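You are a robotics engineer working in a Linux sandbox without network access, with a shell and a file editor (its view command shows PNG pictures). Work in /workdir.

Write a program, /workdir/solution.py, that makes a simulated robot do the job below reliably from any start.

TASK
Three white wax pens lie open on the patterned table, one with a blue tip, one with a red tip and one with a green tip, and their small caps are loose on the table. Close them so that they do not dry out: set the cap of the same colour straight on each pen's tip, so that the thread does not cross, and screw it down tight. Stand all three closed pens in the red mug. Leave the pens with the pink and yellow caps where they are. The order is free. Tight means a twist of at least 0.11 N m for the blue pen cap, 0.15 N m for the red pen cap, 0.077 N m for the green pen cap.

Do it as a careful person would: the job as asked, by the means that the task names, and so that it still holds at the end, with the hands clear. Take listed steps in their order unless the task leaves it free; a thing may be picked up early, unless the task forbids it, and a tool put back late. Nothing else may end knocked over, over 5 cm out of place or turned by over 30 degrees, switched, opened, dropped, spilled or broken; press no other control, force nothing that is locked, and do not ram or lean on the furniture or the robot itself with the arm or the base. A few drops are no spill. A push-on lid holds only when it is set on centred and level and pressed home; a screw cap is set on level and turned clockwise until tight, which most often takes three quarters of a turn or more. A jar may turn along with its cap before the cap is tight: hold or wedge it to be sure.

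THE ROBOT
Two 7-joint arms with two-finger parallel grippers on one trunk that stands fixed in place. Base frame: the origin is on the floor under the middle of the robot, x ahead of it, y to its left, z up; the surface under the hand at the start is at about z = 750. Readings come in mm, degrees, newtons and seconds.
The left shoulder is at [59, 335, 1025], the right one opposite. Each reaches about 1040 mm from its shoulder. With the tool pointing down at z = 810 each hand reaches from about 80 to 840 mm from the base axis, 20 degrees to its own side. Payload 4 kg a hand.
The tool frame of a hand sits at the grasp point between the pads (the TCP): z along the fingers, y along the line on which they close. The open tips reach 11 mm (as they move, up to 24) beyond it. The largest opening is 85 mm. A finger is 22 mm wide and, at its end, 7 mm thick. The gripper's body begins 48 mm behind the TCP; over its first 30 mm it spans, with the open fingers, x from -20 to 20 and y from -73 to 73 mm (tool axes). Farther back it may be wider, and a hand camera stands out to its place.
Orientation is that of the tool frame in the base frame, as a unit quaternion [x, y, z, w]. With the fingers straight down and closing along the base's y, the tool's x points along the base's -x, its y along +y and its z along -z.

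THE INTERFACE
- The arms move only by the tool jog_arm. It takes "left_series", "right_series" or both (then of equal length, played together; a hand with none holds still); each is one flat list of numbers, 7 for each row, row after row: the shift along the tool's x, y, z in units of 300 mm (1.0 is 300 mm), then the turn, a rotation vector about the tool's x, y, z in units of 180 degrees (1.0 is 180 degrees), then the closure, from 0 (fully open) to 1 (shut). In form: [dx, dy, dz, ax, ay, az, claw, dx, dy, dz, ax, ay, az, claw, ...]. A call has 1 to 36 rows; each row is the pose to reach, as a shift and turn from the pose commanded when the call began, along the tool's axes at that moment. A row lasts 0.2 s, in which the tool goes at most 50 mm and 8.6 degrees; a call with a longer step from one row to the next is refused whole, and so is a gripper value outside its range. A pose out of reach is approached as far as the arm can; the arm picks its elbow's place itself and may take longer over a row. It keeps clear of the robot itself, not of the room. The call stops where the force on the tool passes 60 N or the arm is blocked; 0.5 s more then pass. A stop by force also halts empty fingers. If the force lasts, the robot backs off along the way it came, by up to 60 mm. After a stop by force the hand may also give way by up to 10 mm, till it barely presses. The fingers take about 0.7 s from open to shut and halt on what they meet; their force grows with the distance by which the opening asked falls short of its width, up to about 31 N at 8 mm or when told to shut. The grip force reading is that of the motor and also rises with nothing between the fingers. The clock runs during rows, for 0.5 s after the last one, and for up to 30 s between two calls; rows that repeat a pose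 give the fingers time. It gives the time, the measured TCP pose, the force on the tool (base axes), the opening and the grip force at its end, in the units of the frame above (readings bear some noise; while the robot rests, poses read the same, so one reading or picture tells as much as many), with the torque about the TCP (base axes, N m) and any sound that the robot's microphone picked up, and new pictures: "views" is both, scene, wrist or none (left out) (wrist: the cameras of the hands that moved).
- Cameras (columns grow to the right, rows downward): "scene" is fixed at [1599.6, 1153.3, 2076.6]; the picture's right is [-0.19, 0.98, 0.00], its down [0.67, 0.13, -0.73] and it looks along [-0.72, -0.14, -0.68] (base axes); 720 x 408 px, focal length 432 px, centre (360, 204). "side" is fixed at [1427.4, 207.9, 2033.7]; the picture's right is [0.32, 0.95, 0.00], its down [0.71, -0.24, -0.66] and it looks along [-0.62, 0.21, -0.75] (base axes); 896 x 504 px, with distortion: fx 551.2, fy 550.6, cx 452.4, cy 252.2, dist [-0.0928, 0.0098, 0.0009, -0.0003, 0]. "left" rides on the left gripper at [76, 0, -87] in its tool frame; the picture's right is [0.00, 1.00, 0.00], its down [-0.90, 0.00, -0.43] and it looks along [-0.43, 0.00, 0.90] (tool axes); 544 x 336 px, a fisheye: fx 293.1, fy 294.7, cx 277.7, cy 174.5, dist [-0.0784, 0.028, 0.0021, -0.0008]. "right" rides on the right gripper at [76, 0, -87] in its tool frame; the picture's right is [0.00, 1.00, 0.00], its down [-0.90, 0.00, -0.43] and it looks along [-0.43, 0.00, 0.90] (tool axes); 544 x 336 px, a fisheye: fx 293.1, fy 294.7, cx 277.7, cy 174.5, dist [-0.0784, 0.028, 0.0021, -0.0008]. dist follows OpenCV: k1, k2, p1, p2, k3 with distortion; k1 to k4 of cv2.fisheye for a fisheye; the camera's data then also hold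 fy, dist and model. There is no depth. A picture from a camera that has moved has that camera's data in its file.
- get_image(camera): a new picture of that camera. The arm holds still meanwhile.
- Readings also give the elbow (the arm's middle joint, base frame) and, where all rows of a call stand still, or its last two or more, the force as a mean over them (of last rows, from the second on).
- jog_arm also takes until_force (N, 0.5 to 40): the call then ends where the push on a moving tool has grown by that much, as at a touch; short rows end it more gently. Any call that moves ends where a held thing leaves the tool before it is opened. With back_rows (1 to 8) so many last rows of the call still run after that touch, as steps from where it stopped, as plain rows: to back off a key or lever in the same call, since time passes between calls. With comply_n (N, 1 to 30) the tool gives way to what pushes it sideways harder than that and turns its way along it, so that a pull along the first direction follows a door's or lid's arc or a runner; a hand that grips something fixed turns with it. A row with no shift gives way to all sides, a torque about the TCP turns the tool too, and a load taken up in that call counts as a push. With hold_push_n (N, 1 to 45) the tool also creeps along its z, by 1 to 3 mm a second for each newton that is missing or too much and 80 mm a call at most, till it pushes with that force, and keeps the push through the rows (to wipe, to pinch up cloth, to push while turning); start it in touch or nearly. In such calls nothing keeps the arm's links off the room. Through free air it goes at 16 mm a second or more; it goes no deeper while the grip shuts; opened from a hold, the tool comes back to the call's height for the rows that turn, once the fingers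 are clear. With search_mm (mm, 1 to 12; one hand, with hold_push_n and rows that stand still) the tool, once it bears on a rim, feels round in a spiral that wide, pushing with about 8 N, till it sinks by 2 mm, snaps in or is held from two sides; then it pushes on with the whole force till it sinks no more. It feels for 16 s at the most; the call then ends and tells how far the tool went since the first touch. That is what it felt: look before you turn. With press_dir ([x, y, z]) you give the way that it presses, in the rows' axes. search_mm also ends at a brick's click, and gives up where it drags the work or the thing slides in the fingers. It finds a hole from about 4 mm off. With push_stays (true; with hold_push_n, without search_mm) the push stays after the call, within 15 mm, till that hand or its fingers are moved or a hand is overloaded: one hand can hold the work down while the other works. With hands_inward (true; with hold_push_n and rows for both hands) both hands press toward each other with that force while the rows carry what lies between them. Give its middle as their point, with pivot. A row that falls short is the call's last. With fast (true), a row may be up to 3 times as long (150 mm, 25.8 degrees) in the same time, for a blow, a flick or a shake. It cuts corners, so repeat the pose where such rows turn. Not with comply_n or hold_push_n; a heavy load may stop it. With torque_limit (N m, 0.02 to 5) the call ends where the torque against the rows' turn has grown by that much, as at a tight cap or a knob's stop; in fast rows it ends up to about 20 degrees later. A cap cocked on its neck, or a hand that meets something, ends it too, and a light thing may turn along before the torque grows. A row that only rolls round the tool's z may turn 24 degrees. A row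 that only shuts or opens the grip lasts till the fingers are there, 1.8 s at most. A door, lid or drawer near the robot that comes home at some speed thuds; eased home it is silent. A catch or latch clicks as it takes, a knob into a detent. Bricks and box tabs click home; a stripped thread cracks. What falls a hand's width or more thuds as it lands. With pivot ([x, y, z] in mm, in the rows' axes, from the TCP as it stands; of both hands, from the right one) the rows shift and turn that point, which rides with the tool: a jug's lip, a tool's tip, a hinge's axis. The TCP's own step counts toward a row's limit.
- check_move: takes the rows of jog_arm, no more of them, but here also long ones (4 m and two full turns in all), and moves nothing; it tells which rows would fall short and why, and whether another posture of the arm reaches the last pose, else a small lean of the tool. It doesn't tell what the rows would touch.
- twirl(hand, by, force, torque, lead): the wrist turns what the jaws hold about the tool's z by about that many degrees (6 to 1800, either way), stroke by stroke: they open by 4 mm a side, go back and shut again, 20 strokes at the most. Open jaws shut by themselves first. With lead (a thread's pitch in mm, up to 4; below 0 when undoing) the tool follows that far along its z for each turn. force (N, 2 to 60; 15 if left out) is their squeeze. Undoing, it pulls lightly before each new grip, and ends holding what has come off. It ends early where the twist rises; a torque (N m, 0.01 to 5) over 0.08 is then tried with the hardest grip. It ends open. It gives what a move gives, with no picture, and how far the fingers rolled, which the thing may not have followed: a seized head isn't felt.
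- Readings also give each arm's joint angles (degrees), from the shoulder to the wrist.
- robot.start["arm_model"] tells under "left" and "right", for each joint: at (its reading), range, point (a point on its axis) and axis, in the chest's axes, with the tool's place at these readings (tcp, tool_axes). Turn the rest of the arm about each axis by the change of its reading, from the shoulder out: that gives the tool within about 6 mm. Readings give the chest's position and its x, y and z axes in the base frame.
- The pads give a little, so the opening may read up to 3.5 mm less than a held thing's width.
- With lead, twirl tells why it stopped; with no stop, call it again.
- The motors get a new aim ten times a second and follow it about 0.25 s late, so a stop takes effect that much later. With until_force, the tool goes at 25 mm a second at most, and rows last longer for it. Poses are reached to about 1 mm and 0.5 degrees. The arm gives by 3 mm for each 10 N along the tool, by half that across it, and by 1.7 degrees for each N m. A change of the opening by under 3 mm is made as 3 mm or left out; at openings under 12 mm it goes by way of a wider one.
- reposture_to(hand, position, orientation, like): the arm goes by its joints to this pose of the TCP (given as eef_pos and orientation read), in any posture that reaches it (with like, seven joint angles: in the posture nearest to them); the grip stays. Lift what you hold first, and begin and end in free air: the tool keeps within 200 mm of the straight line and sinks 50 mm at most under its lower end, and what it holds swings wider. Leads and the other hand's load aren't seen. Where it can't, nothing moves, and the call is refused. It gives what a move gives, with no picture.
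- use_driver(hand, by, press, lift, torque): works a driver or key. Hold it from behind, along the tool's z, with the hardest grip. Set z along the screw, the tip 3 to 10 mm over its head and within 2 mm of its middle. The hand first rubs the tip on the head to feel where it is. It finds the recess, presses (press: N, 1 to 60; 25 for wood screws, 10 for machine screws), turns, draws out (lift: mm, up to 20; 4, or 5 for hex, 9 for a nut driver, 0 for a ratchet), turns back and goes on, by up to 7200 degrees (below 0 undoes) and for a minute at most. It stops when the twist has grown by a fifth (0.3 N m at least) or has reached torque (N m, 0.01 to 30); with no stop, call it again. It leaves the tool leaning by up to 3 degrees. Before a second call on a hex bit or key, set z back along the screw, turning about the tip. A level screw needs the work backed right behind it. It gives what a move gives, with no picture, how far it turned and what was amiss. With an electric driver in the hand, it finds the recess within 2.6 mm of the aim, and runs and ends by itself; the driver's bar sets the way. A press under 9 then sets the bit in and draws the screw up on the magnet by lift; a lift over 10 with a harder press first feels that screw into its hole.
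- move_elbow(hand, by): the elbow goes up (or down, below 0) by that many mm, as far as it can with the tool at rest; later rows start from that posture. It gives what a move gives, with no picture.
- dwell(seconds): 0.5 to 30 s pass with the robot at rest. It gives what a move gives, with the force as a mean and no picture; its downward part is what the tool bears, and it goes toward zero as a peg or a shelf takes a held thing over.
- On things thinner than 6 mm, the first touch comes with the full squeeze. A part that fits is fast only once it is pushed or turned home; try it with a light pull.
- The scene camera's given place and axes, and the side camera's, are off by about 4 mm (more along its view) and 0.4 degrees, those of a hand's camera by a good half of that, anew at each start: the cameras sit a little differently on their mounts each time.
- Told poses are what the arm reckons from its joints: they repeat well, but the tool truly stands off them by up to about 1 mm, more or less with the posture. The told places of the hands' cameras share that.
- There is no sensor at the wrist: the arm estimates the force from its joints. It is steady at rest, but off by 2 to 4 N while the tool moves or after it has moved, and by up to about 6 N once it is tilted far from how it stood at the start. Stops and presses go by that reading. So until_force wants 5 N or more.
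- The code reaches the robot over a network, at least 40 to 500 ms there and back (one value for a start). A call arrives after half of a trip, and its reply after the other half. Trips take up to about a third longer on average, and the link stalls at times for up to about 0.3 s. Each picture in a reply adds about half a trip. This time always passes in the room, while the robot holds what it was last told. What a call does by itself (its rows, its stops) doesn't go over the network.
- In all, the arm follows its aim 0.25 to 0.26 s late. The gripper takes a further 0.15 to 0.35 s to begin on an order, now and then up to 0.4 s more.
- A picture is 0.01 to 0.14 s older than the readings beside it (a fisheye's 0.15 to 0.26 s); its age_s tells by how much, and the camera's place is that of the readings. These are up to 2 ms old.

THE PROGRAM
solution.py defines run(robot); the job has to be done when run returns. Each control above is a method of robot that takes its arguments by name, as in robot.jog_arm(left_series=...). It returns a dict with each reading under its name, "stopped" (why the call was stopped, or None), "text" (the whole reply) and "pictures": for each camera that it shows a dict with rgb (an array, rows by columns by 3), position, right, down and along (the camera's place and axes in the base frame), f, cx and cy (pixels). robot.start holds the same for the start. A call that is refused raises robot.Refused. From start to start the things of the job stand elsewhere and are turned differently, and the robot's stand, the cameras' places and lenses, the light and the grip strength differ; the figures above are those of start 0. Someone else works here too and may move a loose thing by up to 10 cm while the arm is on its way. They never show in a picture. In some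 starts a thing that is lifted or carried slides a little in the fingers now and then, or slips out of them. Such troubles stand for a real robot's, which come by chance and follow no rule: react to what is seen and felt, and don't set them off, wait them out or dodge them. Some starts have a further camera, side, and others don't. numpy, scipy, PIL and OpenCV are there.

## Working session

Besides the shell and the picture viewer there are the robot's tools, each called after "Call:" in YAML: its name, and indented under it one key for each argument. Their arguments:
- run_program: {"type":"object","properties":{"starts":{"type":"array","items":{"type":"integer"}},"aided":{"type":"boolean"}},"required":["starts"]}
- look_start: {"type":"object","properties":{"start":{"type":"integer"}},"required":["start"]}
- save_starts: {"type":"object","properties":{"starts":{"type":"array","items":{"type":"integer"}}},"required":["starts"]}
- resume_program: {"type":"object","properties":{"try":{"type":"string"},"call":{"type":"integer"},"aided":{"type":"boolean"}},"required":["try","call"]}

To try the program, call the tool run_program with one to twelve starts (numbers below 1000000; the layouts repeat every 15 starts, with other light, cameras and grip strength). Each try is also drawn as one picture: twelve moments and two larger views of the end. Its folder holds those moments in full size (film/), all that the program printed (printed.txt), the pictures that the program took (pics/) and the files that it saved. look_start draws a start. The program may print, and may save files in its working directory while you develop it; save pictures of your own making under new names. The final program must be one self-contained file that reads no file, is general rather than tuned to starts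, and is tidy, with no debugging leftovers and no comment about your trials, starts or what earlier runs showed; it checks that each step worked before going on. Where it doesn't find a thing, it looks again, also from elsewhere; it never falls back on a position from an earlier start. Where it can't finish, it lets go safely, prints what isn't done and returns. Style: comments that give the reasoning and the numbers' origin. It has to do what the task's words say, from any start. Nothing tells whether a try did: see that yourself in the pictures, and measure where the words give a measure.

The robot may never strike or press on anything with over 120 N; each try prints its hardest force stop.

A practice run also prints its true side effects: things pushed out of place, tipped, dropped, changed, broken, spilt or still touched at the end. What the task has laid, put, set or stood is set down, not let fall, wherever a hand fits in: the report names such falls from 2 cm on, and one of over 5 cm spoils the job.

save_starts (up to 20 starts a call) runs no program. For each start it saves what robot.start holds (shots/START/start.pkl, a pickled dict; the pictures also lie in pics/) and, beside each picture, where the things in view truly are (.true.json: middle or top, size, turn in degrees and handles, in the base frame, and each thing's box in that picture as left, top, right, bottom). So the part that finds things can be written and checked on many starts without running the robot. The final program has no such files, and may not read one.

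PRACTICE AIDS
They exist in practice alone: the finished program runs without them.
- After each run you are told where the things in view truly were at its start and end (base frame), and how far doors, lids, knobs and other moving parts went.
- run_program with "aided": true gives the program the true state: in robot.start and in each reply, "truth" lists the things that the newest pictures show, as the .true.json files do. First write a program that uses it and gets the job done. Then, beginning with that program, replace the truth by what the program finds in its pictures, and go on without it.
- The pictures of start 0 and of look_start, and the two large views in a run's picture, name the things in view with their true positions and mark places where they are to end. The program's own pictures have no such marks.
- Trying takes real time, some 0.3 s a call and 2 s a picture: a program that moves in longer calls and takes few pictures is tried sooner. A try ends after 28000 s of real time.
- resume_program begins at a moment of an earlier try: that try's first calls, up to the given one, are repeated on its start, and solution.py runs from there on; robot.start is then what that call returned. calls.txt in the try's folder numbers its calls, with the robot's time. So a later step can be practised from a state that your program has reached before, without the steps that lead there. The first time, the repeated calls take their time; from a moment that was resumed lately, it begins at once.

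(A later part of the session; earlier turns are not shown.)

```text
truly, parts that move: dial turns from 0 (shut) to 355 (open) degrees: 0 at the start, 0 to 0 on the way, 0 at the end
0.9919034440924918
  [198] 396.5 jog_arm r [477.4  45.8 958.1] op 21.5 40.0 F [-0.1 -1.8  0.7] [ 22  46 -44  66  31  80 112]
  [199] 398.2 jog_arm r [477.5  45.5 958.4] op 21.5 22.0 F [-0.6 -2.3  0.9] [ 22  46 -44  66  31  81 112]
  [200] 400.1 jog_arm l [479.5  60.  879.8] op 60.0 22.0 F [-3.4 -3.   1.3] [-40  89 -59 101 -32  44 138]
  [201] picture left
  [202] picture right
  [203] 402.7 jog_arm l [491.6 199.6 880.3] op 60.0 22.0 F [-2.4 -5.5  0.4] [-51  85 -53  92 -25  65 132]
== stand_in_mug ['red'] {} cpu 30 real 941
  [204] 404.2 jog_arm r [ 478.2   46.  1009.8] op 60.0 22.0 F [ 1.1 -2.6 -0.7] [ 24  44 -44  59  30  88 115]
  [205] 407.1 reposture_to r [ 519.7 -256.2 1009.4] op 60.0 22.0 F [ 0.  -1.1 -0.8] [ -8  26 -26  83  12  74 151] like [ -7  25 -25  83  11  74 151]
  [206] picture right
      see red mug [ 520.5 -391.7  845. ] axis [0.0, 0.0, 1.0] m 0.91 ERR [-0.5 -1.7 88. ] yaw 155.0 tilt None
   in mug [ 520.5 -391.7  750. ] {'green': array([-16.9,  11.8, 105. ]), 'blue': array([ 17.1,   8.7, 105. ])}
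  [207] 411.2 jog_arm r [ 518.1 -405.2 1011.7] op 60.0 22.0 F [ 0.3 -1.8 -1.4] [-12  23  -5  84   2  73  88]
  [208] 414.9 jog_arm r [ 517.9 -406.1  950.3] op 60.0 22.0 F [ 0.4 -2.5  0.7] [-13  26  -5  91   2  63  87]
  [209] 419.0 jog_arm r [ 517.  -412.4  878.1] op 60.0 22.0 F [0.1 0.3 2.8] [-13  32  -4  97   3  52  87]
  [210] picture right
   foot [ 516.5 -412.4  757.8] False teal 0.0
  [211] 421.4 jog_arm r [ 517.  -412.4  878.2] op 60.0 32.0 F [ 0.2 -0.5 -0.2] [-13  32  -4  97   3  52  87]
  [212] 423.3 jog_arm r [ 516.6 -412.3  906. ] op 60.0 32.0 F [ 0.2 -1.2 -0.8] [-14  29  -5  95   3  56  87]
  [213] 425.0 jog_arm r [ 516.5 -411.6 1010.4] op 60.0 32.0 F [ 1.3 -1.4 -0.3] [-14  23  -6  84   2  73  88]
  [214] 426.5 jog_arm l [491.4 199.5 944.6] op 60.0 32.0 F [-4.  -3.6  1.6] [-53  79 -57  95 -28  65 127]
  [215] 430.5 reposture_to l [ 390.1  329.4 1010.2] op 60.0 32.0 F [-3.4 -1.7  2.7] [-50  12 -58 106  11  68 158] like [-49  12 -58 106  11  68 158]
  [216] 434.6 reposture_to r [ 520.  -256.4 1010. ] op 60.0 32.0 F [-0.7 -1.2 -0.5] [ -8  26 -26  83  12  74 151] like [ -7  25 -25  83  11  74 152]
  [217] picture right
      see red mug [ 520.4 -391.7  845. ] axis [0.0, 0.0, 1.0] m 0.80 ERR [-0.6 -1.7 88. ] yaw 155.0 tilt None
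   in mug [ 520.4 -391.7  750. ] {'green': array([-16.9,  12.2, 105. ]), 'blue': array([ 17.1,   8.3, 105. ]), 'red': array([ -3.6, -16. , 105. ])}
{'green': 'in the mug', 'blue': 'in the mug', 'red': 'in the mug'}

start 4: the program ran to its end; ended at 553 s after 360 calls; force stops 0; side effects: pen red is still touched; picture: runs/012_start4/film.png
truly, at the start (base frame, mm): blue wax pen middle [749.0, 13.0, 761.0], turned 110.0 degrees; mug top [496.0, -186.0, 757.0], turned 12.0 degrees; drying block middle [63.0, 2007.0, 823.0], turned -13.0 degrees; red wax pen middle [435.0, 180.0, 761.0], turned -90.0 degrees; green wax pen middle [435.0, -20.0, 761.0], turned -90.0 degrees; mug middle [513.0, -182.0, 797.0], turned 12.0 degrees; green pen cap middle [410.0, -120.0, 764.0], turned -90.0 degrees; blue pen cap middle [615.0, -140.0, 764.0], turned -90.0 degrees; sponge middle [620.0, -370.0, 766.0]; red pen cap middle [410.0, 80.0, 764.0], turned -90.0 degrees; plain candle middle [729.0, 108.0, 761.0], turned 101.0 degrees; dial middle [620.0, -500.0, 798.0], turned to 0.0 degrees (shut 0.0, open 355.0); stained paper towel middle [728.0, 37.0, 750.0], its own corners [[846.0, 25.0, 750.0], [688.0, 148.0, 750.0], [611.0, 49.0, 750.0], [769.0, -74.0, 750.0]], 100% lying open; kitchen timer middle [620.0, -500.0, 767.0], turned -90.0 degrees; gold palette middle [831.0, 195.0, 756.0], turned -90.0 degrees; paper tissue middle [802.0, 306.0, 750.0], its own corners [[859.0, 352.0, 750.0], [739.0, 345.0, 750.0], [745.0, 260.0, 750.0], [864.0, 267.0, 750.0]], 100% lying open
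truly, at the end (base frame, mm): blue wax pen middle [518.0, -186.0, 812.0], turned -156.0 degrees; drying block middle [63.0, 2007.0, 823.0], turned -13.0 degrees; red wax pen middle [378.0, 328.0, 994.0], turned -81.0 degrees; green wax pen middle [480.0, -177.0, 812.0], turned -15.0 degrees; green pen cap middle [480.0, -177.0, 857.0], turned 76.0 degrees; blue pen cap middle [518.0, -186.0, 857.0], turned 39.0 degrees; mug middle [513.0, -182.0, 797.0], turned 12.0 degrees; red pen cap middle [600.0, -100.0, 764.0], turned -99.0 degrees; stained paper towel middle [728.0, 37.0, 750.0], its own corners [[846.0, 25.0, 750.0], [688.0, 148.0, 750.0], [611.0, 49.0, 750.0], [769.0, -74.0, 750.0]], 100% lying open; plain candle middle [729.0, 108.0, 761.0], turned 101.0 degrees; pink wax pen middle [660.0, 450.0, 761.0], turned 84.0 degrees; crumpled tissue middle [823.0, -40.0, 757.0]; pink pen cap middle [705.0, 446.0, 761.0], turned 84.0 degrees; sponge middle [620.0, -370.0, 766.0]; short candle middle [650.0, 562.0, 761.0], turned 101.0 degrees; yellow wax pen middle [695.0, 508.0, 761.0], turned 97.0 degrees
truly, parts that move: dial turns from 0 (shut) to 355 (open) degrees: 0 at the start, 0 to 0 on the way, 0 at the end
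F [-7.2 -1.5 20.5] [ 22  37 -28  78  12  63 126]
  [346] 530.5 jog_arm r [476.2  27.1 981.7] op 21.6 22.4 F [-0.6  0.7  0.1] [ 21  36 -29  74  11  70 127]
== set_cap_on ['red'] {} cpu 56 real 1300
  [347] picture left
      load True red open pen [478.   43.2 893.3] axis [-0.01, -0.06, 1.0] m 0.96 ERR [-0.  -0.8  0.3] yaw 11.0 tilt 5 in hand [-42.9   0.   14. ] [86.8 -0.   3.2]
  [348] picture right
      load True red cap [473.9  28.4 973.3] axis [-0.24, -0.1, 0.97] m 0.97 ERR [-1.1  0.4  1.3] yaw -74.0 tilt 166 in hand [-1.4  0.  22.1] [ 14.8  -0.  -75.2]
== put_down [] {'standing': np.True_} cpu 56 real 1304
  [349] 532.4 jog_arm l [480.  127.8 880. ] op 21.6 22.4 F [-3.6 -4.5 -2.5] [-48  88 -57  98 -26  52 133]
  [350] 534.1 reposture_to r [ 603.3 -102.2  901.5] op 21.6 22.4 F [-1.9  0.7  1.2] [  8  55 -25  51   8  85 124] like [  8  55 -25  51   8  86 124]
  [351] 535.9 jog_arm r [ 603.8 -102.4  791.9] op 21.6 22.4 F [-0.5  0.1  0.5] [  8  62 -24  57  10  73 125]
  [352] 537.9 jog_arm r [ 603.8 -102.2  776.6] op 21.6 22.4 F [-0.5 -0.2  1.6] [  8  63 -24  58  10  71 125] stopped in row 7 (right hand): the force on the tool changed by as much as was asked; the commanded pose now lies on the row's line, as far along as the tool got
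  [353] 539.4 jog_arm r [ 603.8 -102.2  776.6] op 21.6 40.0 F [-0.4  0.2  0.7] [  8  63 -24  58  10  71 125]
  [354] 540.7 jog_arm r [ 613.8 -108.2  820.2] op 21.6 40.0 F [ 0.4 -0.6  0.2] [  7  61 -24  53  10  78 126]
  [355] 542.5 jog_arm r [ 613.5 -108.   945.2] op 21.6 40.0 F [0.8 0.9 0.7] [  8  55 -26  42   9  94 125]
  [356] 543.8 jog_arm l [479.2 127.4 945. ] op 21.6 40.0 F [-3.4 -4.3 -2.6] [-49  82 -62 102 -29  52 128]
  [357] 548.4 reposture_to l [ 389.6  329.9 1010.3] op 21.6 40.0 F [ 1.  -2.1  0.1] [-48  11 -56 106  10  68 159] like [-49  12 -58 106  11  68 158]
  [358] 549.8 jog_arm r [ 628.9 -116.6 1009.8] op 21.6 40.0 F [-1.1  0.3  0.3] [ 11  58 -25  23   9 110 126]
  [359] 552.8 reposture_to r [ 492.9  -53.1 1010.7] op 21.6 40.0 F [1.1 1.1 0.7] [ 17  32 -27  73  14  78 127] like [ 18  32 -25  73  13  78 127]
  [360] picture right
      see red mug [ 497.1 -189.5  845. ] axis [0.0, 0.0, 1.0] m 0.91 ERR [ 1.1 -3.5 88. ] yaw 12.0 tilt None
      see red cap [ 600.7 -101.5  764. ] axis [0.0, 0.0, 1.0] m 0.99 ERR [ 0.7 -1.5  0. ] yaw -99.0 tilt 180
   in mug [ 497.1 -189.5  750. ] {'green': array([-15.6,   9.5, 105. ]), 'blue': array([ 17.7,   6.1, 105. ])}
{'green': 'in the mug', 'blue': 'in the mug', 'red': 'open'}

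start 5: the program ran to its end; ended at 493 s after 256 calls; force stops 0; side effects: pen red/cap was dropped, not set down; picture: runs/012_start5/film.png
truly, at the start (base frame, mm): blue wax pen middle [749.0, 13.0, 761.0], turned 110.0 degrees; mug top [711.0, -251.0, 757.0], turned 75.0 degrees; drying block middle [-51.0, 1990.0, 823.0], turned -82.0 degrees; red wax pen middle [435.0, 180.0, 761.0], turned -90.0 degrees; green wax pen middle [435.0, -20.0, 761.0], turned -90.0 degrees; sponge middle [620.0, -370.0, 766.0]; dial middle [620.0, -500.0, 798.0], turned to 0.0 degrees (shut 0.0, open 355.0); mug middle [716.0, -234.0, 797.0], turned 75.0 degrees; red pen cap middle [410.0, 80.0, 764.0], turned -90.0 degrees; kitchen timer middle [620.0, -500.0, 767.0], turned -90.0 degrees; blue pen cap middle [615.0, -140.0, 764.0], turned -90.0 degrees; green pen cap middle [410.0, -120.0, 764.0], turned -90.0 degrees; plain candle middle [729.0, 108.0, 761.0], turned 101.0 degrees; stained paper towel middle [728.0, 37.0, 750.0], its own corners [[846.0, 25.0, 750.0], [688.0, 148.0, 750.0], [611.0, 49.0, 750.0], [769.0, -74.0, 750.0]], 100% lying open; gold palette middle [831.0, 195.0, 756.0], turned -90.0 degrees; paper tissue middle [802.0, 306.0, 750.0], its own corners [[859.0, 352.0, 750.0], [739.0, 345.0, 750.0], [745.0, 260.0, 750.0], [864.0, 267.0, 750.0]], 100% lying open
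truly, at the end (base frame, mm): blue wax pen middle [733.0, -246.0, 812.0], turned -145.0 degrees; mug top [711.0, -251.0, 757.0], turned 75.0 degrees; drying block middle [-51.0, 1990.0, 823.0], turned -82.0 degrees; red wax pen middle [715.0, -274.0, 812.0], turned 136.0 degrees; green wax pen middle [695.0, -242.0, 812.0], turned -14.0 degrees; green pen cap middle [695.0, -242.0, 857.0], turned 75.0 degrees; blue pen cap middle [733.0, -246.0, 857.0], turned -55.0 degrees; red pen cap middle [715.0, -274.0, 858.0], turned 17.0 degrees; mug middle [716.0, -234.0, 797.0], turned 75.0 degrees; stained paper towel middle [729.0, 34.0, 752.0], its own corners [[846.0, 21.0, 757.0], [687.0, 142.0, 750.0], [613.0, 41.0, 754.0], [762.0, -72.0, 750.0]], 100% lying open; crumpled tissue middle [823.0, -40.0, 757.0]; smoked tumbler middle [880.0, -84.0, 791.0], turned -82.0 degrees; napkin scrap middle [842.0, -9.0, 750.0], its own corners [[828.0, -4.0, 750.0], [848.0, -22.0, 750.0], [856.0, -13.0, 750.0], [836.0, 5.0, 750.0]], 100% lying open; plain candle middle [730.0, 101.0, 761.0], turned 103.0 degrees; napkin scrap middle [850.0, 8.0, 750.0], its own corners [[839.0, 8.0, 750.0], [850.0, -2.0, 750.0], [860.0, 8.0, 750.0], [849.0, 19.0, 750.0]], 100% lying open; sponge middle [620.0, -370.0, 766.0]
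truly, parts that move: dial turns from 0 (shut) to 355 (open) degrees: 0 at the start, 0 to 0 on the way, 0 at the end
 1.0543029610908172
  [237] 457.8 jog_arm r [476.4  35.8 955.3] op 21.6 40.0 F [ 2.  -0.7 -0.4] [ 15  42 -46  76  27  69 115]
  [238] 459.6 jog_arm r [476.5  35.9 955.4] op 21.6 22.4 F [ 2.  -0.2 -0.4] [ 15  42 -46  76  27  69 115]
  [239] 461.2 jog_arm l [480.3  60.5 879.5] op 60.1 22.4 F [ 3.2  1.9 -0.1] [-45 101 -73 100  -4  38 113]
  [240] picture left
  [241] picture right
  [242] 463.5 jog_arm l [491.4 200.2 880.4] op 60.1 22.4 F [2.7 2.4 0.2] [-58  98 -71  92  -3  60 112]
== stand_in_mug ['red'] {} cpu 31 real 1052
  [243] 464.9 jog_arm r [ 476.3   36.1 1010.4] op 60.1 22.4 F [ 0.4 -1.7 -0.5] [ 15  39 -47  69  25  77 117]
  [244] 467.4 reposture_to r [ 661.9 -119.2 1009.8] op 60.1 22.4 F [ 0.6  0.4 -1. ] [ 13  52 -24  34  18  96 144] like [ 13  52 -23  34  18  96 144]
  [245] picture right
      see red mug [ 712.6 -252.   845. ] axis [0.0, 0.0, 1.0] m 0.93 ERR [ 1.6 -1.  88. ] yaw 75.0 tilt None
   in mug [ 712.6 -252.   750. ] {'green': array([-16.7,   9.2, 105. ]), 'blue': array([ 14.7,  10.4, 105. ])}
  [246] 470.9 jog_arm r [ 712.7 -265.5 1012.1] op 60.1 22.4 F [ 0.2  0.8 -2.6] [  4  56 -11  23  10 101  82]
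  [247] 474.4 jog_arm r [ 712.6 -265.1  949.4] op 60.1 22.4 F [ 0.2 -0.4 -0.3] [  2  55 -12  37  10  88  81]
  [248] 478.4 jog_arm r [ 713.2 -273.   875.5] op 60.1 22.4 F [ 0.9  0.8 -1.2] [  1  57 -12  47  10  77  80]
  [249] picture right
   foot [ 713.  -273.2  755.9] False teal 0.0
  [250] 480.2 jog_arm r [ 713.1 -273.3  875.6] op 60.1 32.1 F [ 0.8  0.5 -1.7] [  1  57 -11  48  10  76  80]
  [251] 482.0 jog_arm r [ 713.1 -273.5  905.6] op 60.1 32.1 F [ 1.5 -0.8 -2.3] [  1  56 -12  44  10  80  80]
  [252] 483.6 jog_arm r [ 712.5 -273.1 1010.3] op 60.1 32.1 F [ 1.6  0.2 -0.6] [  3  55 -11  26  10  99  82]
  [253] 485.0 jog_arm l [491.8 199.8 944.6] op 60.1 32.1 F [ 2.8  2.7 -0.2] [-58  92 -75  95  -6  59 108]
  [254] 489.3 reposture_to l [ 390.3  329.4 1010.2] op 60.1 32.1 F [ 1.1  1.2 -0.4] [-48  12 -57 106  11  68 158] like [-49  12 -58 106  11  68 158]
  [255] 493.2 reposture_to r [ 662.2 -116.8 1009.9] op 60.1 32.1 F [ 1.6 -0.6 -0.8] [ 13  52 -23  34  18  96 144] like [ 13  53 -23  33  18  96 144]
  [256] picture right
      see red mug [ 713.  -251.9  845. ] axis [0.0, 0.0, 1.0] m 0.83 ERR [ 2.  -0.9 88. ] yaw 75.0 tilt None
   in mug [ 713.  -251.9  750. ] {'green': array([-16.7,  10. , 105. ]), 'blue': array([ 14.6,  10. , 105. ]), 'red': array([ -1.7, -17.7, 105. ])}
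{'green': 'in the mug', 'blue': 'in the mug', 'red': 'in the mug'}

start 6: the program ran to its end; ended at 460 s after 228 calls; force stops 0; side effects: none; picture: runs/012_start6/film.png
truly, at the start (base frame, mm): blue wax pen middle [799.0, 63.0, 761.0], turned 110.0 degrees; mug top [594.0, -183.0, 757.0], turned -162.0 degrees; drying block middle [-58.0, 2046.0, 823.0], turned -36.0 degrees; red wax pen middle [485.0, 230.0, 761.0], turned -90.0 degrees; green wax pen middle [485.0, 30.0, 761.0], turned -90.0 degrees; mug middle [577.0, -189.0, 797.0], turned -162.0 degrees; green pen cap middle [460.0, -70.0, 764.0], turned -90.0 degrees; red pen cap middle [460.0, 130.0, 764.0], turned -90.0 degrees; blue pen cap middle [665.0, -90.0, 764.0], turned -90.0 degrees; sponge middle [670.0, -320.0, 766.0]; pink wax pen middle [710.0, 500.0, 761.0], turned 84.0 degrees; plain candle middle [779.0, 158.0, 761.0], turned 101.0 degrees; pink pen cap middle [755.0, 496.0, 761.0], turned 84.0 degrees; dial middle [670.0, -450.0, 798.0], turned to 0.0 degrees (shut 0.0, open 355.0); cotton bud middle [821.0, 430.0, 752.0], turned 82.0 degrees; yellow wax pen middle [745.0, 558.0, 761.0], turned 97.0 degrees
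truly, at the end (base frame, mm): blue wax pen middle [592.0, -203.0, 812.0], turned -76.0 degrees; mug top [594.0, -183.0, 757.0], turned -162.0 degrees; drying block middle [-58.0, 2046.0, 823.0], turned -36.0 degrees; red wax pen middle [611.0, -173.0, 812.0], turned -125.0 degrees; green wax pen middle [575.0, -172.0, 812.0], turned -15.0 degrees; green pen cap middle [575.0, -172.0, 858.0], turned 77.0 degrees; red pen cap middle [611.0, -173.0, 857.0], turned 39.0 degrees; blue pen cap middle [592.0, -203.0, 858.0], turned 151.0 degrees; mug middle [577.0, -189.0, 797.0], turned -162.0 degrees; stained paper towel middle [778.0, 87.0, 750.0], its own corners [[895.0, 75.0, 750.0], [738.0, 198.0, 750.0], [661.0, 99.0, 750.0], [818.0, -24.0, 750.0]], 100% lying open; plain candle middle [779.0, 158.0, 761.0], turned 101.0 degrees; sponge middle [670.0, -320.0, 766.0]; crumpled tissue middle [873.0, 10.0, 757.0]; smoked tumbler middle [930.0, -34.0, 791.0], turned -82.0 degrees; napkin scrap middle [905.0, 83.0, 750.0], its own corners [[889.0, 83.0, 750.0], [907.0, 67.0, 750.0], [921.0, 83.0, 750.0], [904.0, 99.0, 750.0]], 100% lying open; pink wax pen middle [710.0, 500.0, 761.0], turned 84.0 degrees
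truly, parts that move: dial turns from 0 (shut) to 355 (open) degrees: 0 at the start, 0 to 0 on the way, 0 at the end
-23  64  17  79  32]
   closed 85.47962813818039 1.1903784849422137
  [209] 420.6 jog_arm r [477.5  46.4 957.9] op 21.5 40.0 F [1.2 0.6 0.8] [ 24  46 -43  64  31  82 113]
  [210] 422.4 jog_arm r [477.5  46.3 958.1] op 21.5 21.8 F [ 0.  -1.1  1.5] [ 24  46 -43  64  31  82 113]
  [211] 424.3 jog_arm l [478.6  59.8 880.1] op 59.9 21.8 F [-2.3  1.2 -1. ] [-40  89 -58 100 -33  45 138]
  [212] picture left
  [213] picture right
  [214] 426.7 jog_arm l [491.3 199.  880.4] op 59.9 21.8 F [-3.9  1.2 -2. ] [-51  85 -53  92 -26  65 132]
== stand_in_mug ['red'] {} cpu 35 real 957
  [215] 428.1 jog_arm r [ 477.    46.9 1010.7] op 59.9 21.8 F [ 1.3  0.  -0.3] [ 24  45 -45  57  31  91 114]
  [216] 429.9 reposture_to r [ 592.8  -47.4 1011. ] op 59.9 21.8 F [-1.  -0.9  0. ] [ 18  46 -25  48  18  90 133] like [ 19  46 -25  48  18  89 133]
  [217] picture right
      see red mug [ 592.7 -183.4  845. ] axis [0.0, 0.0, 1.0] m 0.89 ERR [-1.3 -0.4 88. ] yaw -162.0 tilt None
   in mug [ 592.7 -183.4  750. ] {'green': array([-19.3,  11.4, 105. ]), 'blue': array([ -2.1, -14.7, 105. ])}
  [218] 434.7 jog_arm r [ 602.8 -175.1 1009. ] op 59.9 21.8 F [-0.2  0.9 -0.1] [16 37  1 61 -1 82 25]
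  [219] 438.2 jog_arm r [ 602.8 -174.8  949.2] op 59.9 21.8 F [-0.3 -0.5  0.8] [16 39  1 68 -1 73 25]
  [220] 442.3 jog_arm r [ 608.4 -170.6  877.4] op 59.9 21.8 F [-1.4 -1.3  3.7] [17 44  1 73  0 64 24]
  [221] picture right
   foot [ 608.8 -170.7  758.3] False teal 0.0
  [222] 444.2 jog_arm r [ 608.5 -170.6  875.2] op 59.9 31.8 F [0.  0.3 1.4] [17 44  1 73  0 63 24]
  [223] 446.1 jog_arm r [ 608.3 -170.7  905.5] op 59.9 31.8 F [0.8 0.9 0.1] [17 42  1 71  0 67 24]
  [224] 447.7 jog_arm r [ 607.8 -170.3 1010.1] op 59.9 31.8 F [0.3 0.1 0.8] [17 38  1 59  0 84 24]
  [225] 449.2 jog_arm l [490.9 198.9 944.6] op 59.9 31.8 F [-1.8  1.1 -3.5] [-52  78 -56  95 -30  66 129]
  [226] 453.0 reposture_to l [ 390.2  329.6 1009.9] op 59.9 31.8 F [ 0.8 -2.5  0.3] [-50  12 -59 106  11  68 158] like [-49  12 -58 106  11  68 158]
  [227] 459.3 reposture_to r [ 592.9  -48.5 1010. ] op 59.9 31.8 F [ 0.  -2.5  0.3] [ 18  46 -26  48  18  90 133] like [ 18  45 -25  48  18  89 133]
  [228] picture right
      see red mug [ 592.3 -183.3  845. ] axis [0.0, 0.0, 1.0] m 0.86 ERR [-1.7 -0.3 88. ] yaw -162.0 tilt None
   in mug [ 592.3 -183.3  750. ] {'green': array([-19. ,  11.3, 105. ]), 'blue': array([ -2.1, -15. , 105. ]), 'red': array([ 15.4,  12. , 105. ])}
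{'green': 'in the mug', 'blue': 'in the mug', 'red': 'in the mug'}

start 8: the program ran to its end; ended at 407 s after 219 calls; force stops 0; side effects: none; picture: runs/012_start8/film.png
truly, at the start (base frame, mm): blue wax pen middle [799.0, 13.0, 761.0], turned 110.0 degrees; mug top [533.0, -347.0, 757.0], turned 71.0 degrees; drying block middle [12.0, 2020.0, 823.0], turned -110.0 degrees; red wax pen middle [485.0, 180.0, 761.0], turned -90.0 degrees; green wax pen middle [485.0, -20.0, 761.0], turned -90.0 degrees; red pen cap middle [460.0, 80.0, 764.0], turned -90.0 degrees; mug middle [539.0, -330.0, 797.0], turned 71.0 degrees; green pen cap middle [460.0, -120.0, 764.0], turned -90.0 degrees; plain candle middle [779.0, 108.0, 761.0], turned 101.0 degrees; sponge middle [670.0, -370.0, 766.0]; stained paper towel middle [778.0, 37.0, 750.0], its own corners [[896.0, 25.0, 750.0], [738.0, 148.0, 750.0], [661.0, 49.0, 750.0], [819.0, -74.0, 750.0]], 100% lying open; blue pen cap middle [665.0, -140.0, 764.0], turned -90.0 degrees; dial middle [670.0, -500.0, 798.0], turned to 0.0 degrees (shut 0.0, open 355.0); pink wax pen middle [710.0, 450.0, 761.0], turned 84.0 degrees; kitchen timer middle [670.0, -500.0, 767.0], turned -90.0 degrees; gold palette middle [881.0, 195.0, 756.0], turned -90.0 degrees
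truly, at the end (base frame, mm): blue wax pen middle [536.0, -369.0, 812.0], turned -76.0 degrees; mug top [533.0, -347.0, 757.0], turned 71.0 degrees; drying block middle [12.0, 2020.0, 823.0], turned -110.0 degrees; red wax pen middle [552.0, -336.0, 812.0], turned -126.0 degrees; green wax pen middle [517.0, -334.0, 812.0], turned -15.0 degrees; green pen cap middle [517.0, -334.0, 858.0], turned 76.0 degrees; red pen cap middle [552.0, -336.0, 857.0], turned 39.0 degrees; blue pen cap middle [536.0, -369.0, 858.0], turned 34.0 degrees; mug middle [539.0, -330.0, 797.0], turned 71.0 degrees; sponge middle [670.0, -370.0, 766.0]; dial middle [670.0, -500.0, 798.0], turned to 0.0 degrees (shut 0.0, open 355.0); kitchen timer middle [670.0, -500.0, 767.0], turned -90.0 degrees; pink wax pen middle [710.0, 450.0, 761.0], turned 84.0 degrees; stained paper towel middle [778.0, 37.0, 750.0], its own corners [[896.0, 25.0, 750.0], [738.0, 148.0, 750.0], [661.0, 49.0, 750.0], [819.0, -74.0, 750.0]], 100% lying open
truly, parts that move: dial turns from 0 (shut) to 355 (open) degrees: 0 at the start, 0 to 0 on the way, 0 at the end
 1.5] [ 32  42 -23  64  18  80  31]
   closed 85.3239096564847 5.110873883416483
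  [200] 367.2 jog_arm r [478.4  47.2 957.6] op 21.6 40.0 F [-0.4  0.5  0.3] [ 24  47 -43  63  32  84 113]
  [201] 369.0 jog_arm r [478.4  47.1 957.8] op 21.6 22.0 F [-0.6 -0.3  0.7] [ 24  47 -43  63  32  84 113]
  [202] 370.8 jog_arm l [479.   60.  879.4] op 59.9 22.0 F [ 0.4 -6.1  4. ] [-41  90 -60 100 -30  44 135]
  [203] picture left
  [204] picture right
  [205] 373.0 jog_arm l [490.9 199.8 879.8] op 59.9 22.0 F [ 0.6 -6.9  3.3] [-52  87 -55  92 -23  64 130]
== stand_in_mug ['red'] {} cpu 30 real 841
  [206] 374.4 jog_arm r [ 478.1   47.1 1010.2] op 60.5 22.0 F [0.  0.2 0.1] [ 26  45 -43  56  30  91 115]
  [207] 376.9 reposture_to r [ 534.3 -211.4 1010. ] op 60.5 22.0 F [0.3 1.7 1. ] [ -2  29 -27  79  13  76 146] like [ -1  29 -25  78  12  76 146]
  [208] picture right
      see red mug [ 535.1 -346.7  845. ] axis [0.0, 0.0, 1.0] m 0.91 ERR [ 2.1  0.3 88. ] yaw 71.0 tilt None
   in mug [ 535.1 -346.7  750. ] {'green': array([-17.3,  12.8, 105. ]), 'blue': array([ -0.7, -14.8, 105. ])}
  [209] 381.8 jog_arm r [ 545.5 -338.3 1011. ] op 60.5 22.0 F [-0.6  0.5 -0.5] [ 2 26  5 79 -2 75 43]
  [210] 385.5 jog_arm r [ 545.4 -337.4  949.9] op 60.5 22.0 F [0.8 1.2 0.9] [ 2 28  5 87 -2 64 42]
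  [211] 389.5 jog_arm r [ 551.1 -333.6  877.6] op 60.5 22.0 F [-0.1 -0.4  4.1] [ 2 34  4 92 -3 54 42]
  [212] picture right
   foot [ 551.6 -333.8  757.9] False teal 0.0
  [213] 391.7 jog_arm r [ 551.1 -333.8  877.7] op 60.5 32.0 F [0.7 0.9 0.6] [ 2 34  4 92 -3 54 42]
  [214] 393.6 jog_arm r [ 551.4 -333.8  905.6] op 60.5 32.0 F [0.5 0.7 1.7] [ 2 32  4 90 -2 58 42]
  [215] 395.2 jog_arm r [ 550.5 -334.3 1010.4] op 60.5 32.0 F [1.6 0.1 1.3] [ 2 26  4 79 -2 75 42]
  [216] 396.6 jog_arm l [491.5 199.  945.3] op 60.5 32.0 F [ 0.8 -6.1  1.6] [-53  80 -59  95 -26  64 126]
  [217] 400.5 reposture_to l [ 390.3  330.2 1010.1] op 60.5 32.0 F [ 0.5 -0.9  0. ] [-49  12 -57 106  11  68 158] like [-49  12 -58 106  11  68 158]
  [218] 406.5 reposture_to r [ 535.1 -211.9 1009.6] op 60.5 32.0 F [0.8 0.1 1.4] [ -2  29 -27  78  13  76 145] like [ -1  29 -25  78  12  76 146]
  [219] picture right
      see red mug [ 534.4 -346.9  845. ] axis [0.0, 0.0, 1.0] m 0.87 ERR [ 1.4  0.1 88. ] yaw 71.0 tilt None
   in mug [ 534.4 -346.9  750. ] {'green': array([-17.4,  12.5, 105. ]), 'blue': array([ -0.5, -14.9, 105. ]), 'red': array([ 15.7,  12.7, 105. ])}
{'green': 'in the mug', 'blue': 'in the mug', 'red': 'in the mug'}

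start 9: the program ran to its end; ended at 445 s after 260 calls; force stops 0; side effects: none; picture: runs/012_start9/film.png
truly, at the start (base frame, mm): blue wax pen middle [749.0, 63.0, 761.0], turned 110.0 degrees; mug top [396.0, -346.0, 757.0], turned 72.0 degrees; drying block middle [-63.0, 2047.0, 823.0], turned 38.0 degrees; red wax pen middle [435.0, 230.0, 761.0], turned -90.0 degrees; green wax pen middle [435.0, 30.0, 761.0], turned -90.0 degrees; red pen cap middle [410.0, 130.0, 764.0], turned -90.0 degrees; mug middle [401.0, -329.0, 797.0], turned 72.0 degrees; plain candle middle [729.0, 158.0, 761.0], turned 101.0 degrees; stained paper towel middle [728.0, 87.0, 750.0], its own corners [[846.0, 75.0, 750.0], [688.0, 198.0, 750.0], [611.0, 99.0, 750.0], [769.0, -24.0, 750.0]], 100% lying open; sponge middle [620.0, -320.0, 766.0]; green pen cap middle [410.0, -70.0, 764.0], turned -90.0 degrees; blue pen cap middle [615.0, -90.0, 764.0], turned -90.0 degrees; dial middle [620.0, -450.0, 798.0], turned to 0.0 degrees (shut 0.0, open 355.0); kitchen timer middle [620.0, -450.0, 767.0], turned -90.0 degrees; napkin scrap middle [825.0, 102.0, 750.0], its own corners [[811.0, 105.0, 750.0], [832.0, 89.0, 750.0], [839.0, 98.0, 750.0], [818.0, 115.0, 750.0]], 100% lying open; gold palette middle [831.0, 245.0, 756.0], turned -90.0 degrees
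truly, at the end (base frame, mm): blue wax pen middle [400.0, -367.0, 812.0], turned -74.0 degrees; mug top [396.0, -346.0, 757.0], turned 72.0 degrees; drying block middle [-63.0, 2047.0, 823.0], turned 38.0 degrees; red wax pen middle [412.0, -331.0, 812.0], turned -124.0 degrees; green wax pen middle [379.0, -334.0, 812.0], turned -15.0 degrees; red pen cap middle [412.0, -331.0, 857.0], turned 10.0 degrees; green pen cap middle [379.0, -334.0, 858.0], turned 76.0 degrees; blue pen cap middle [400.0, -367.0, 857.0], turned 31.0 degrees; mug middle [401.0, -329.0, 797.0], turned 72.0 degrees; sponge middle [620.0, -320.0, 766.0]; dial middle [620.0, -450.0, 798.0], turned to 0.0 degrees (shut 0.0, open 355.0); pink wax pen middle [660.0, 500.0, 761.0], turned 84.0 degrees; kitchen timer middle [620.0, -450.0, 767.0], turned -90.0 degrees; pink pen cap middle [705.0, 496.0, 761.0], turned 84.0 degrees; plain candle middle [729.0, 158.0, 761.0], turned 101.0 degrees; yellow wax pen middle [695.0, 558.0, 761.0], turned 97.0 degrees
truly, parts that move: dial turns from 0 (shut) to 355 (open) degrees: 0 at the start, 0 to 0 on the way, 0 at the end
8 2.0349189788369664
  [241] 406.4 jog_arm r [478.8  43.5 957.6] op 21.6 40.0 F [ 0.4 -0.6 -0.7] [ 19  44 -45  69  29  76 114]
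  [242] 408.2 jog_arm r [478.8  43.3 957.7] op 21.6 22.4 F [ 0.5 -1.8 -0.4] [ 19  44 -45  69  29  76 114]
  [243] 410.0 jog_arm l [480.5  60.3 880.1] op 60.3 22.4 F [2.3 1.3 0.9] [-40  89 -59 100 -32  44 138]
  [244] picture left
  [245] picture right
  [246] 412.3 jog_arm l [492.  200.1 879.8] op 60.3 22.4 F [ 2.1  1.3 -0.2] [-52  86 -53  92 -25  65 132]
== stand_in_mug ['red'] {} cpu 37 real 988
  [247] 413.6 jog_arm r [ 478.5   43.6 1010. ] op 60.3 22.4 F [ 1.6 -1.1 -1.4] [ 20  42 -45  63  28  84 115]
  [248] 416.2 reposture_to r [ 396.8 -211.3 1009.8] op 60.3 22.4 F [ 1.4 -0.5 -0.6] [ -3  11 -26 103   5  68 146] like [ -2  11 -25 103   5  68 145]
  [249] picture right
      see red mug [ 397.2 -345.9  845. ] axis [0.0, 0.0, 1.0] m 0.92 ERR [ 1.2  0.1 88. ] yaw 72.0 tilt None
   in mug [ 397.2 -345.9  750. ] {'green': array([-17.2,  12. , 105. ]), 'blue': array([  1.3, -13.9, 105. ])}
  [250] 420.9 jog_arm r [ 407.3 -336.3 1010.7] op 60.3 22.4 F [-0.1  0.1 -1.4] [ -5   8  -4 105   1  68  40]
  [251] 424.4 jog_arm r [ 407.9 -337.4  950.2] op 60.3 22.4 F [-0.4 -1.5  0.4] [ -5  12  -4 112   1  56  40]
  [252] 428.6 jog_arm r [ 413.2 -331.7  877. ] op 60.3 22.4 F [-0.1 -1.7  3. ] [ -3  20  -4 118   2  42  38]
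  [253] picture right
   foot [ 413.6 -332.   757.5] False teal 0.0
  [254] 430.6 jog_arm r [ 413.  -331.8  877. ] op 60.3 32.5 F [ 0.5 -1.4 -0.8] [ -4  20  -4 118   2  42  38]
  [255] 432.4 jog_arm r [ 414.  -331.7  905.5] op 60.3 32.5 F [ 1.  -1.9  0.8] [ -4  17  -4 116   2  47  38]
  [256] 434.0 jog_arm r [ 413.6 -332.2 1010.2] op 60.3 32.5 F [ 1.3 -0.6 -0.3] [ -4   9  -5 104   1  67  40]
  [257] 435.3 jog_arm l [492.1 199.8 945.3] op 60.3 32.5 F [ 2.1  0.6 -1.3] [-53  79 -57  95 -28  65 127]
  [258] 439.1 reposture_to l [ 389.9  329.8 1010.5] op 60.3 32.5 F [ 0.  -0.6  0.2] [-50  12 -58 106  11  68 158] like [-49  12 -58 106  11  68 158]
  [259] 445.2 reposture_to r [ 397.5 -210.8 1010. ] op 60.3 32.5 F [-0.3 -0.1 -0.6] [ -4  11 -27 103   5  68 145] like [ -2  11 -25 103   5  68 145]
  [260] picture right
      see red mug [ 396.6 -346.3  845. ] axis [0.0, 0.0, 1.0] m 0.84 ERR [ 0.6 -0.3 88. ] yaw 72.0 tilt None
   in mug [ 396.6 -346.3  750. ] {'green': array([-17. ,  12.8, 105. ]), 'blue': array([  1.9, -13.2, 105. ]), 'red': array([ 14.6,  16.3, 105. ])}
{'green': 'in the mug', 'blue': 'in the mug', 'red': 'in the mug'}

start 10: the program ran to its end; ended at 437 s after 218 calls; force stops 0; side effects: none; picture: runs/012_start10/film.png
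truly, at the start (base frame, mm): blue wax pen middle [749.0, 64.0, 761.0], turned 110.0 degrees; mug top [377.0, -163.0, 757.0], turned -96.0 degrees; drying block middle [-9.0, 2060.0, 823.0], turned -49.0 degrees; red wax pen middle [435.0, 230.0, 761.0], turned -90.0 degrees; green wax pen middle [435.0, 30.0, 761.0], turned -90.0 degrees; mug middle [375.0, -181.0, 797.0], turned -96.0 degrees; blue pen cap middle [615.0, -90.0, 764.0], turned -90.0 degrees; green pen cap middle [410.0, -70.0, 764.0], turned -90.0 degrees; sponge middle [620.0, -320.0, 766.0]; red pen cap middle [410.0, 130.0, 764.0], turned -90.0 degrees; pink wax pen middle [660.0, 501.0, 761.0], turned 84.0 degrees; plain candle middle [729.0, 159.0, 761.0], turned 101.0 degrees; pink pen cap middle [704.0, 496.0, 761.0], turned 84.0 degrees; cotton bud middle [771.0, 430.0, 752.0], turned 82.0 degrees; paper tissue middle [802.0, 356.0, 750.0], its own corners [[859.0, 402.0, 750.0], [739.0, 395.0, 750.0], [745.0, 310.0, 750.0], [864.0, 318.0, 750.0]], 100% lying open; dial middle [620.0, -450.0, 798.0], turned to 0.0 degrees (shut 0.0, open 355.0)
truly, at the end (base frame, mm): blue wax pen middle [384.0, -184.0, 812.0], turned -55.0 degrees; mug top [377.0, -163.0, 757.0], turned -96.0 degrees; drying block middle [-9.0, 2060.0, 823.0], turned -49.0 degrees; red wax pen middle [391.0, -151.0, 812.0], turned -116.0 degrees; green wax pen middle [360.0, -155.0, 812.0], turned -15.0 degrees; red pen cap middle [391.0, -151.0, 858.0], turned 40.0 degrees; green pen cap middle [360.0, -155.0, 857.0], turned 134.0 degrees; blue pen cap middle [384.0, -184.0, 858.0], turned 35.0 degrees; mug middle [375.0, -181.0, 797.0], turned -96.0 degrees; pink wax pen middle [660.0, 501.0, 761.0], turned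 84.0 degrees; pink pen cap middle [704.0, 496.0, 761.0], turned 84.0 degrees; plain candle middle [729.0, 159.0, 761.0], turned 101.0 degrees; yellow wax pen middle [695.0, 558.0, 761.0], turned 97.0 degrees; short candle middle [650.0, 612.0, 761.0], turned 101.0 degrees; sponge middle [620.0, -320.0, 766.0]
truly, parts that move: dial turns from 0 (shut) to 355 (open) degrees: 0 at the start, 0 to 0 on the way, 0 at the end
p 21.6 22.3 F [ 0.  -1.5  1. ] [ 21  46 -45  66  30  80 113]
  [201] 401.2 jog_arm l [478.4  59.9 881.1] op 60.5 22.3 F [-2.3  2.3 -4.4] [-40  89 -58 100 -33  45 138]
  [202] picture left
  [203] picture right
  [204] 403.8 jog_arm l [491.1 199.3 880.4] op 60.5 22.3 F [-1.9  4.7 -4.7] [-51  85 -53  91 -26  66 132]
== stand_in_mug ['red'] {} cpu 31 real 890
  [205] 405.3 jog_arm r [ 477.1   44.6 1010. ] op 60.5 22.3 F [-0.7  0.3  0.4] [ 22  44 -45  60  29  88 115]
  [206] 407.5 reposture_to r [ 378.   -30.5 1010.4] op 60.5 22.3 F [0.5 0.9 0.8] [ 25  22 -26  89  10  72 118] like [ 26  21 -25  89   9  72 118]
  [207] picture right
      see red mug [ 377.2 -165.5  845. ] axis [0.0, 0.0, 1.0] m 0.87 ERR [ 0.2 -2.5 88. ] yaw -96.0 tilt None
   in mug [ 377.2 -165.5  750. ] {'green': array([-17.5,   9.2, 105. ]), 'blue': array([  4.7, -13.2, 105. ])}
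  [208] 412.5 jog_arm r [ 385.2 -154.9 1010.2] op 60.5 22.3 F [ 0.6 -0.8 -0.1] [ 25  10  -4 102   1  67  21]
  [209] 416.2 jog_arm r [ 385.8 -155.2  949.9] op 60.5 22.3 F [ 0.5 -1.1  0.3] [ 24  14  -4 109   1  56  22]
  [210] 420.2 jog_arm r [ 391.2 -150.2  877.9] op 60.5 22.3 F [0.6 0.2 1.3] [ 25  22  -4 115   2  43  20] stopped in row 16 (right hand): the force on the tool changed by as much as was asked; the commanded pose now lies on the row's line, as far along as the tool got
  [211] picture right
   foot [ 392.  -150.2  758.5] True teal 0.001636839807944129
  [212] 422.1 jog_arm r [ 391.2 -150.2  877.9] op 60.5 32.4 F [0.7 0.2 0.6] [ 25  22  -4 115   2  43  20]
  [213] 424.0 jog_arm r [ 390.8 -150.1  907.5] op 60.5 32.4 F [ 0.4 -0.5  1.1] [ 25  19  -4 112   2  48  20]
  [214] 425.7 jog_arm r [ 391.1 -150.1 1010.2] op 60.5 32.4 F [-0.1 -1.4 -0.4] [ 24  11  -5 101   1  67  21]
  [215] 427.1 jog_arm l [491.  199.2 945.8] op 60.5 32.4 F [-2.2  4.5 -4.7] [-52  78 -56  94 -29  66 128]
  [216] 431.0 reposture_to l [ 390.1  329.8 1009.8] op 60.5 32.4 F [-0.8  2.5 -1.1] [-49  12 -57 106  11  68 158] like [-49  12 -58 106  11  68 158]
  [217] 436.8 reposture_to r [ 377.4  -30.7 1009.9] op 60.5 32.4 F [0.3 0.  0.7] [ 25  22 -26  89  10  72 117] like [ 26  21 -25  89   9  72 118]
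  [218] picture right
      see red mug [ 376.7 -166.6  845. ] axis [0.0, 0.0, 1.0] m 0.87 ERR [-0.3 -3.6 88. ] yaw -96.0 tilt None
   in mug [ 376.7 -166.6  750. ] {'green': array([-17.1,   9.8, 105. ]), 'blue': array([  5.2, -13.3, 105. ]), 'red': array([ 13.9,  14.3, 105. ])}
{'green': 'in the mug', 'blue': 'in the mug', 'red': 'in the mug'}

start 11: the program ran to its end; ended at 1029 s after 509 calls; force stops 0; side effects: pen blue is still touched; picture: runs/012_start11/film.png
truly, at the start (base frame, mm): blue wax pen middle [699.0, 63.0, 761.0], turned 110.0 degrees; mug top [336.0, -289.0, 757.0], turned -35.0 degrees; drying block middle [-141.0, 2073.0, 823.0], turned -87.0 degrees; red wax pen middle [385.0, 230.0, 761.0], turned -90.0 degrees; green wax pen middle [385.0, 30.0, 761.0], turned -90.0 degrees; blue pen cap middle [565.0, -90.0, 764.0], turned -90.0 degrees; red pen cap middle [360.0, 130.0, 764.0], turned -90.0 degrees; sponge middle [570.0, -320.0, 766.0]; plain candle middle [679.0, 158.0, 761.0], turned 101.0 degrees; green pen cap middle [360.0, -70.0, 764.0], turned -90.0 degrees; mug middle [351.0, -299.0, 797.0], turned -35.0 degrees; stained paper towel middle [678.0, 87.0, 750.0], its own corners [[796.0, 75.0, 750.0], [638.0, 198.0, 750.0], [561.0, 99.0, 750.0], [719.0, -24.0, 750.0]], 100% lying open; dial middle [570.0, -450.0, 798.0], turned to 0.0 degrees (shut 0.0, open 355.0); pink wax pen middle [610.0, 500.0, 761.0], turned 84.0 degrees; gold palette middle [781.0, 245.0, 756.0], turned -90.0 degrees; paper tissue middle [752.0, 356.0, 750.0], its own corners [[809.0, 402.0, 750.0], [689.0, 395.0, 750.0], [695.0, 310.0, 750.0], [814.0, 317.0, 750.0]], 100% lying open
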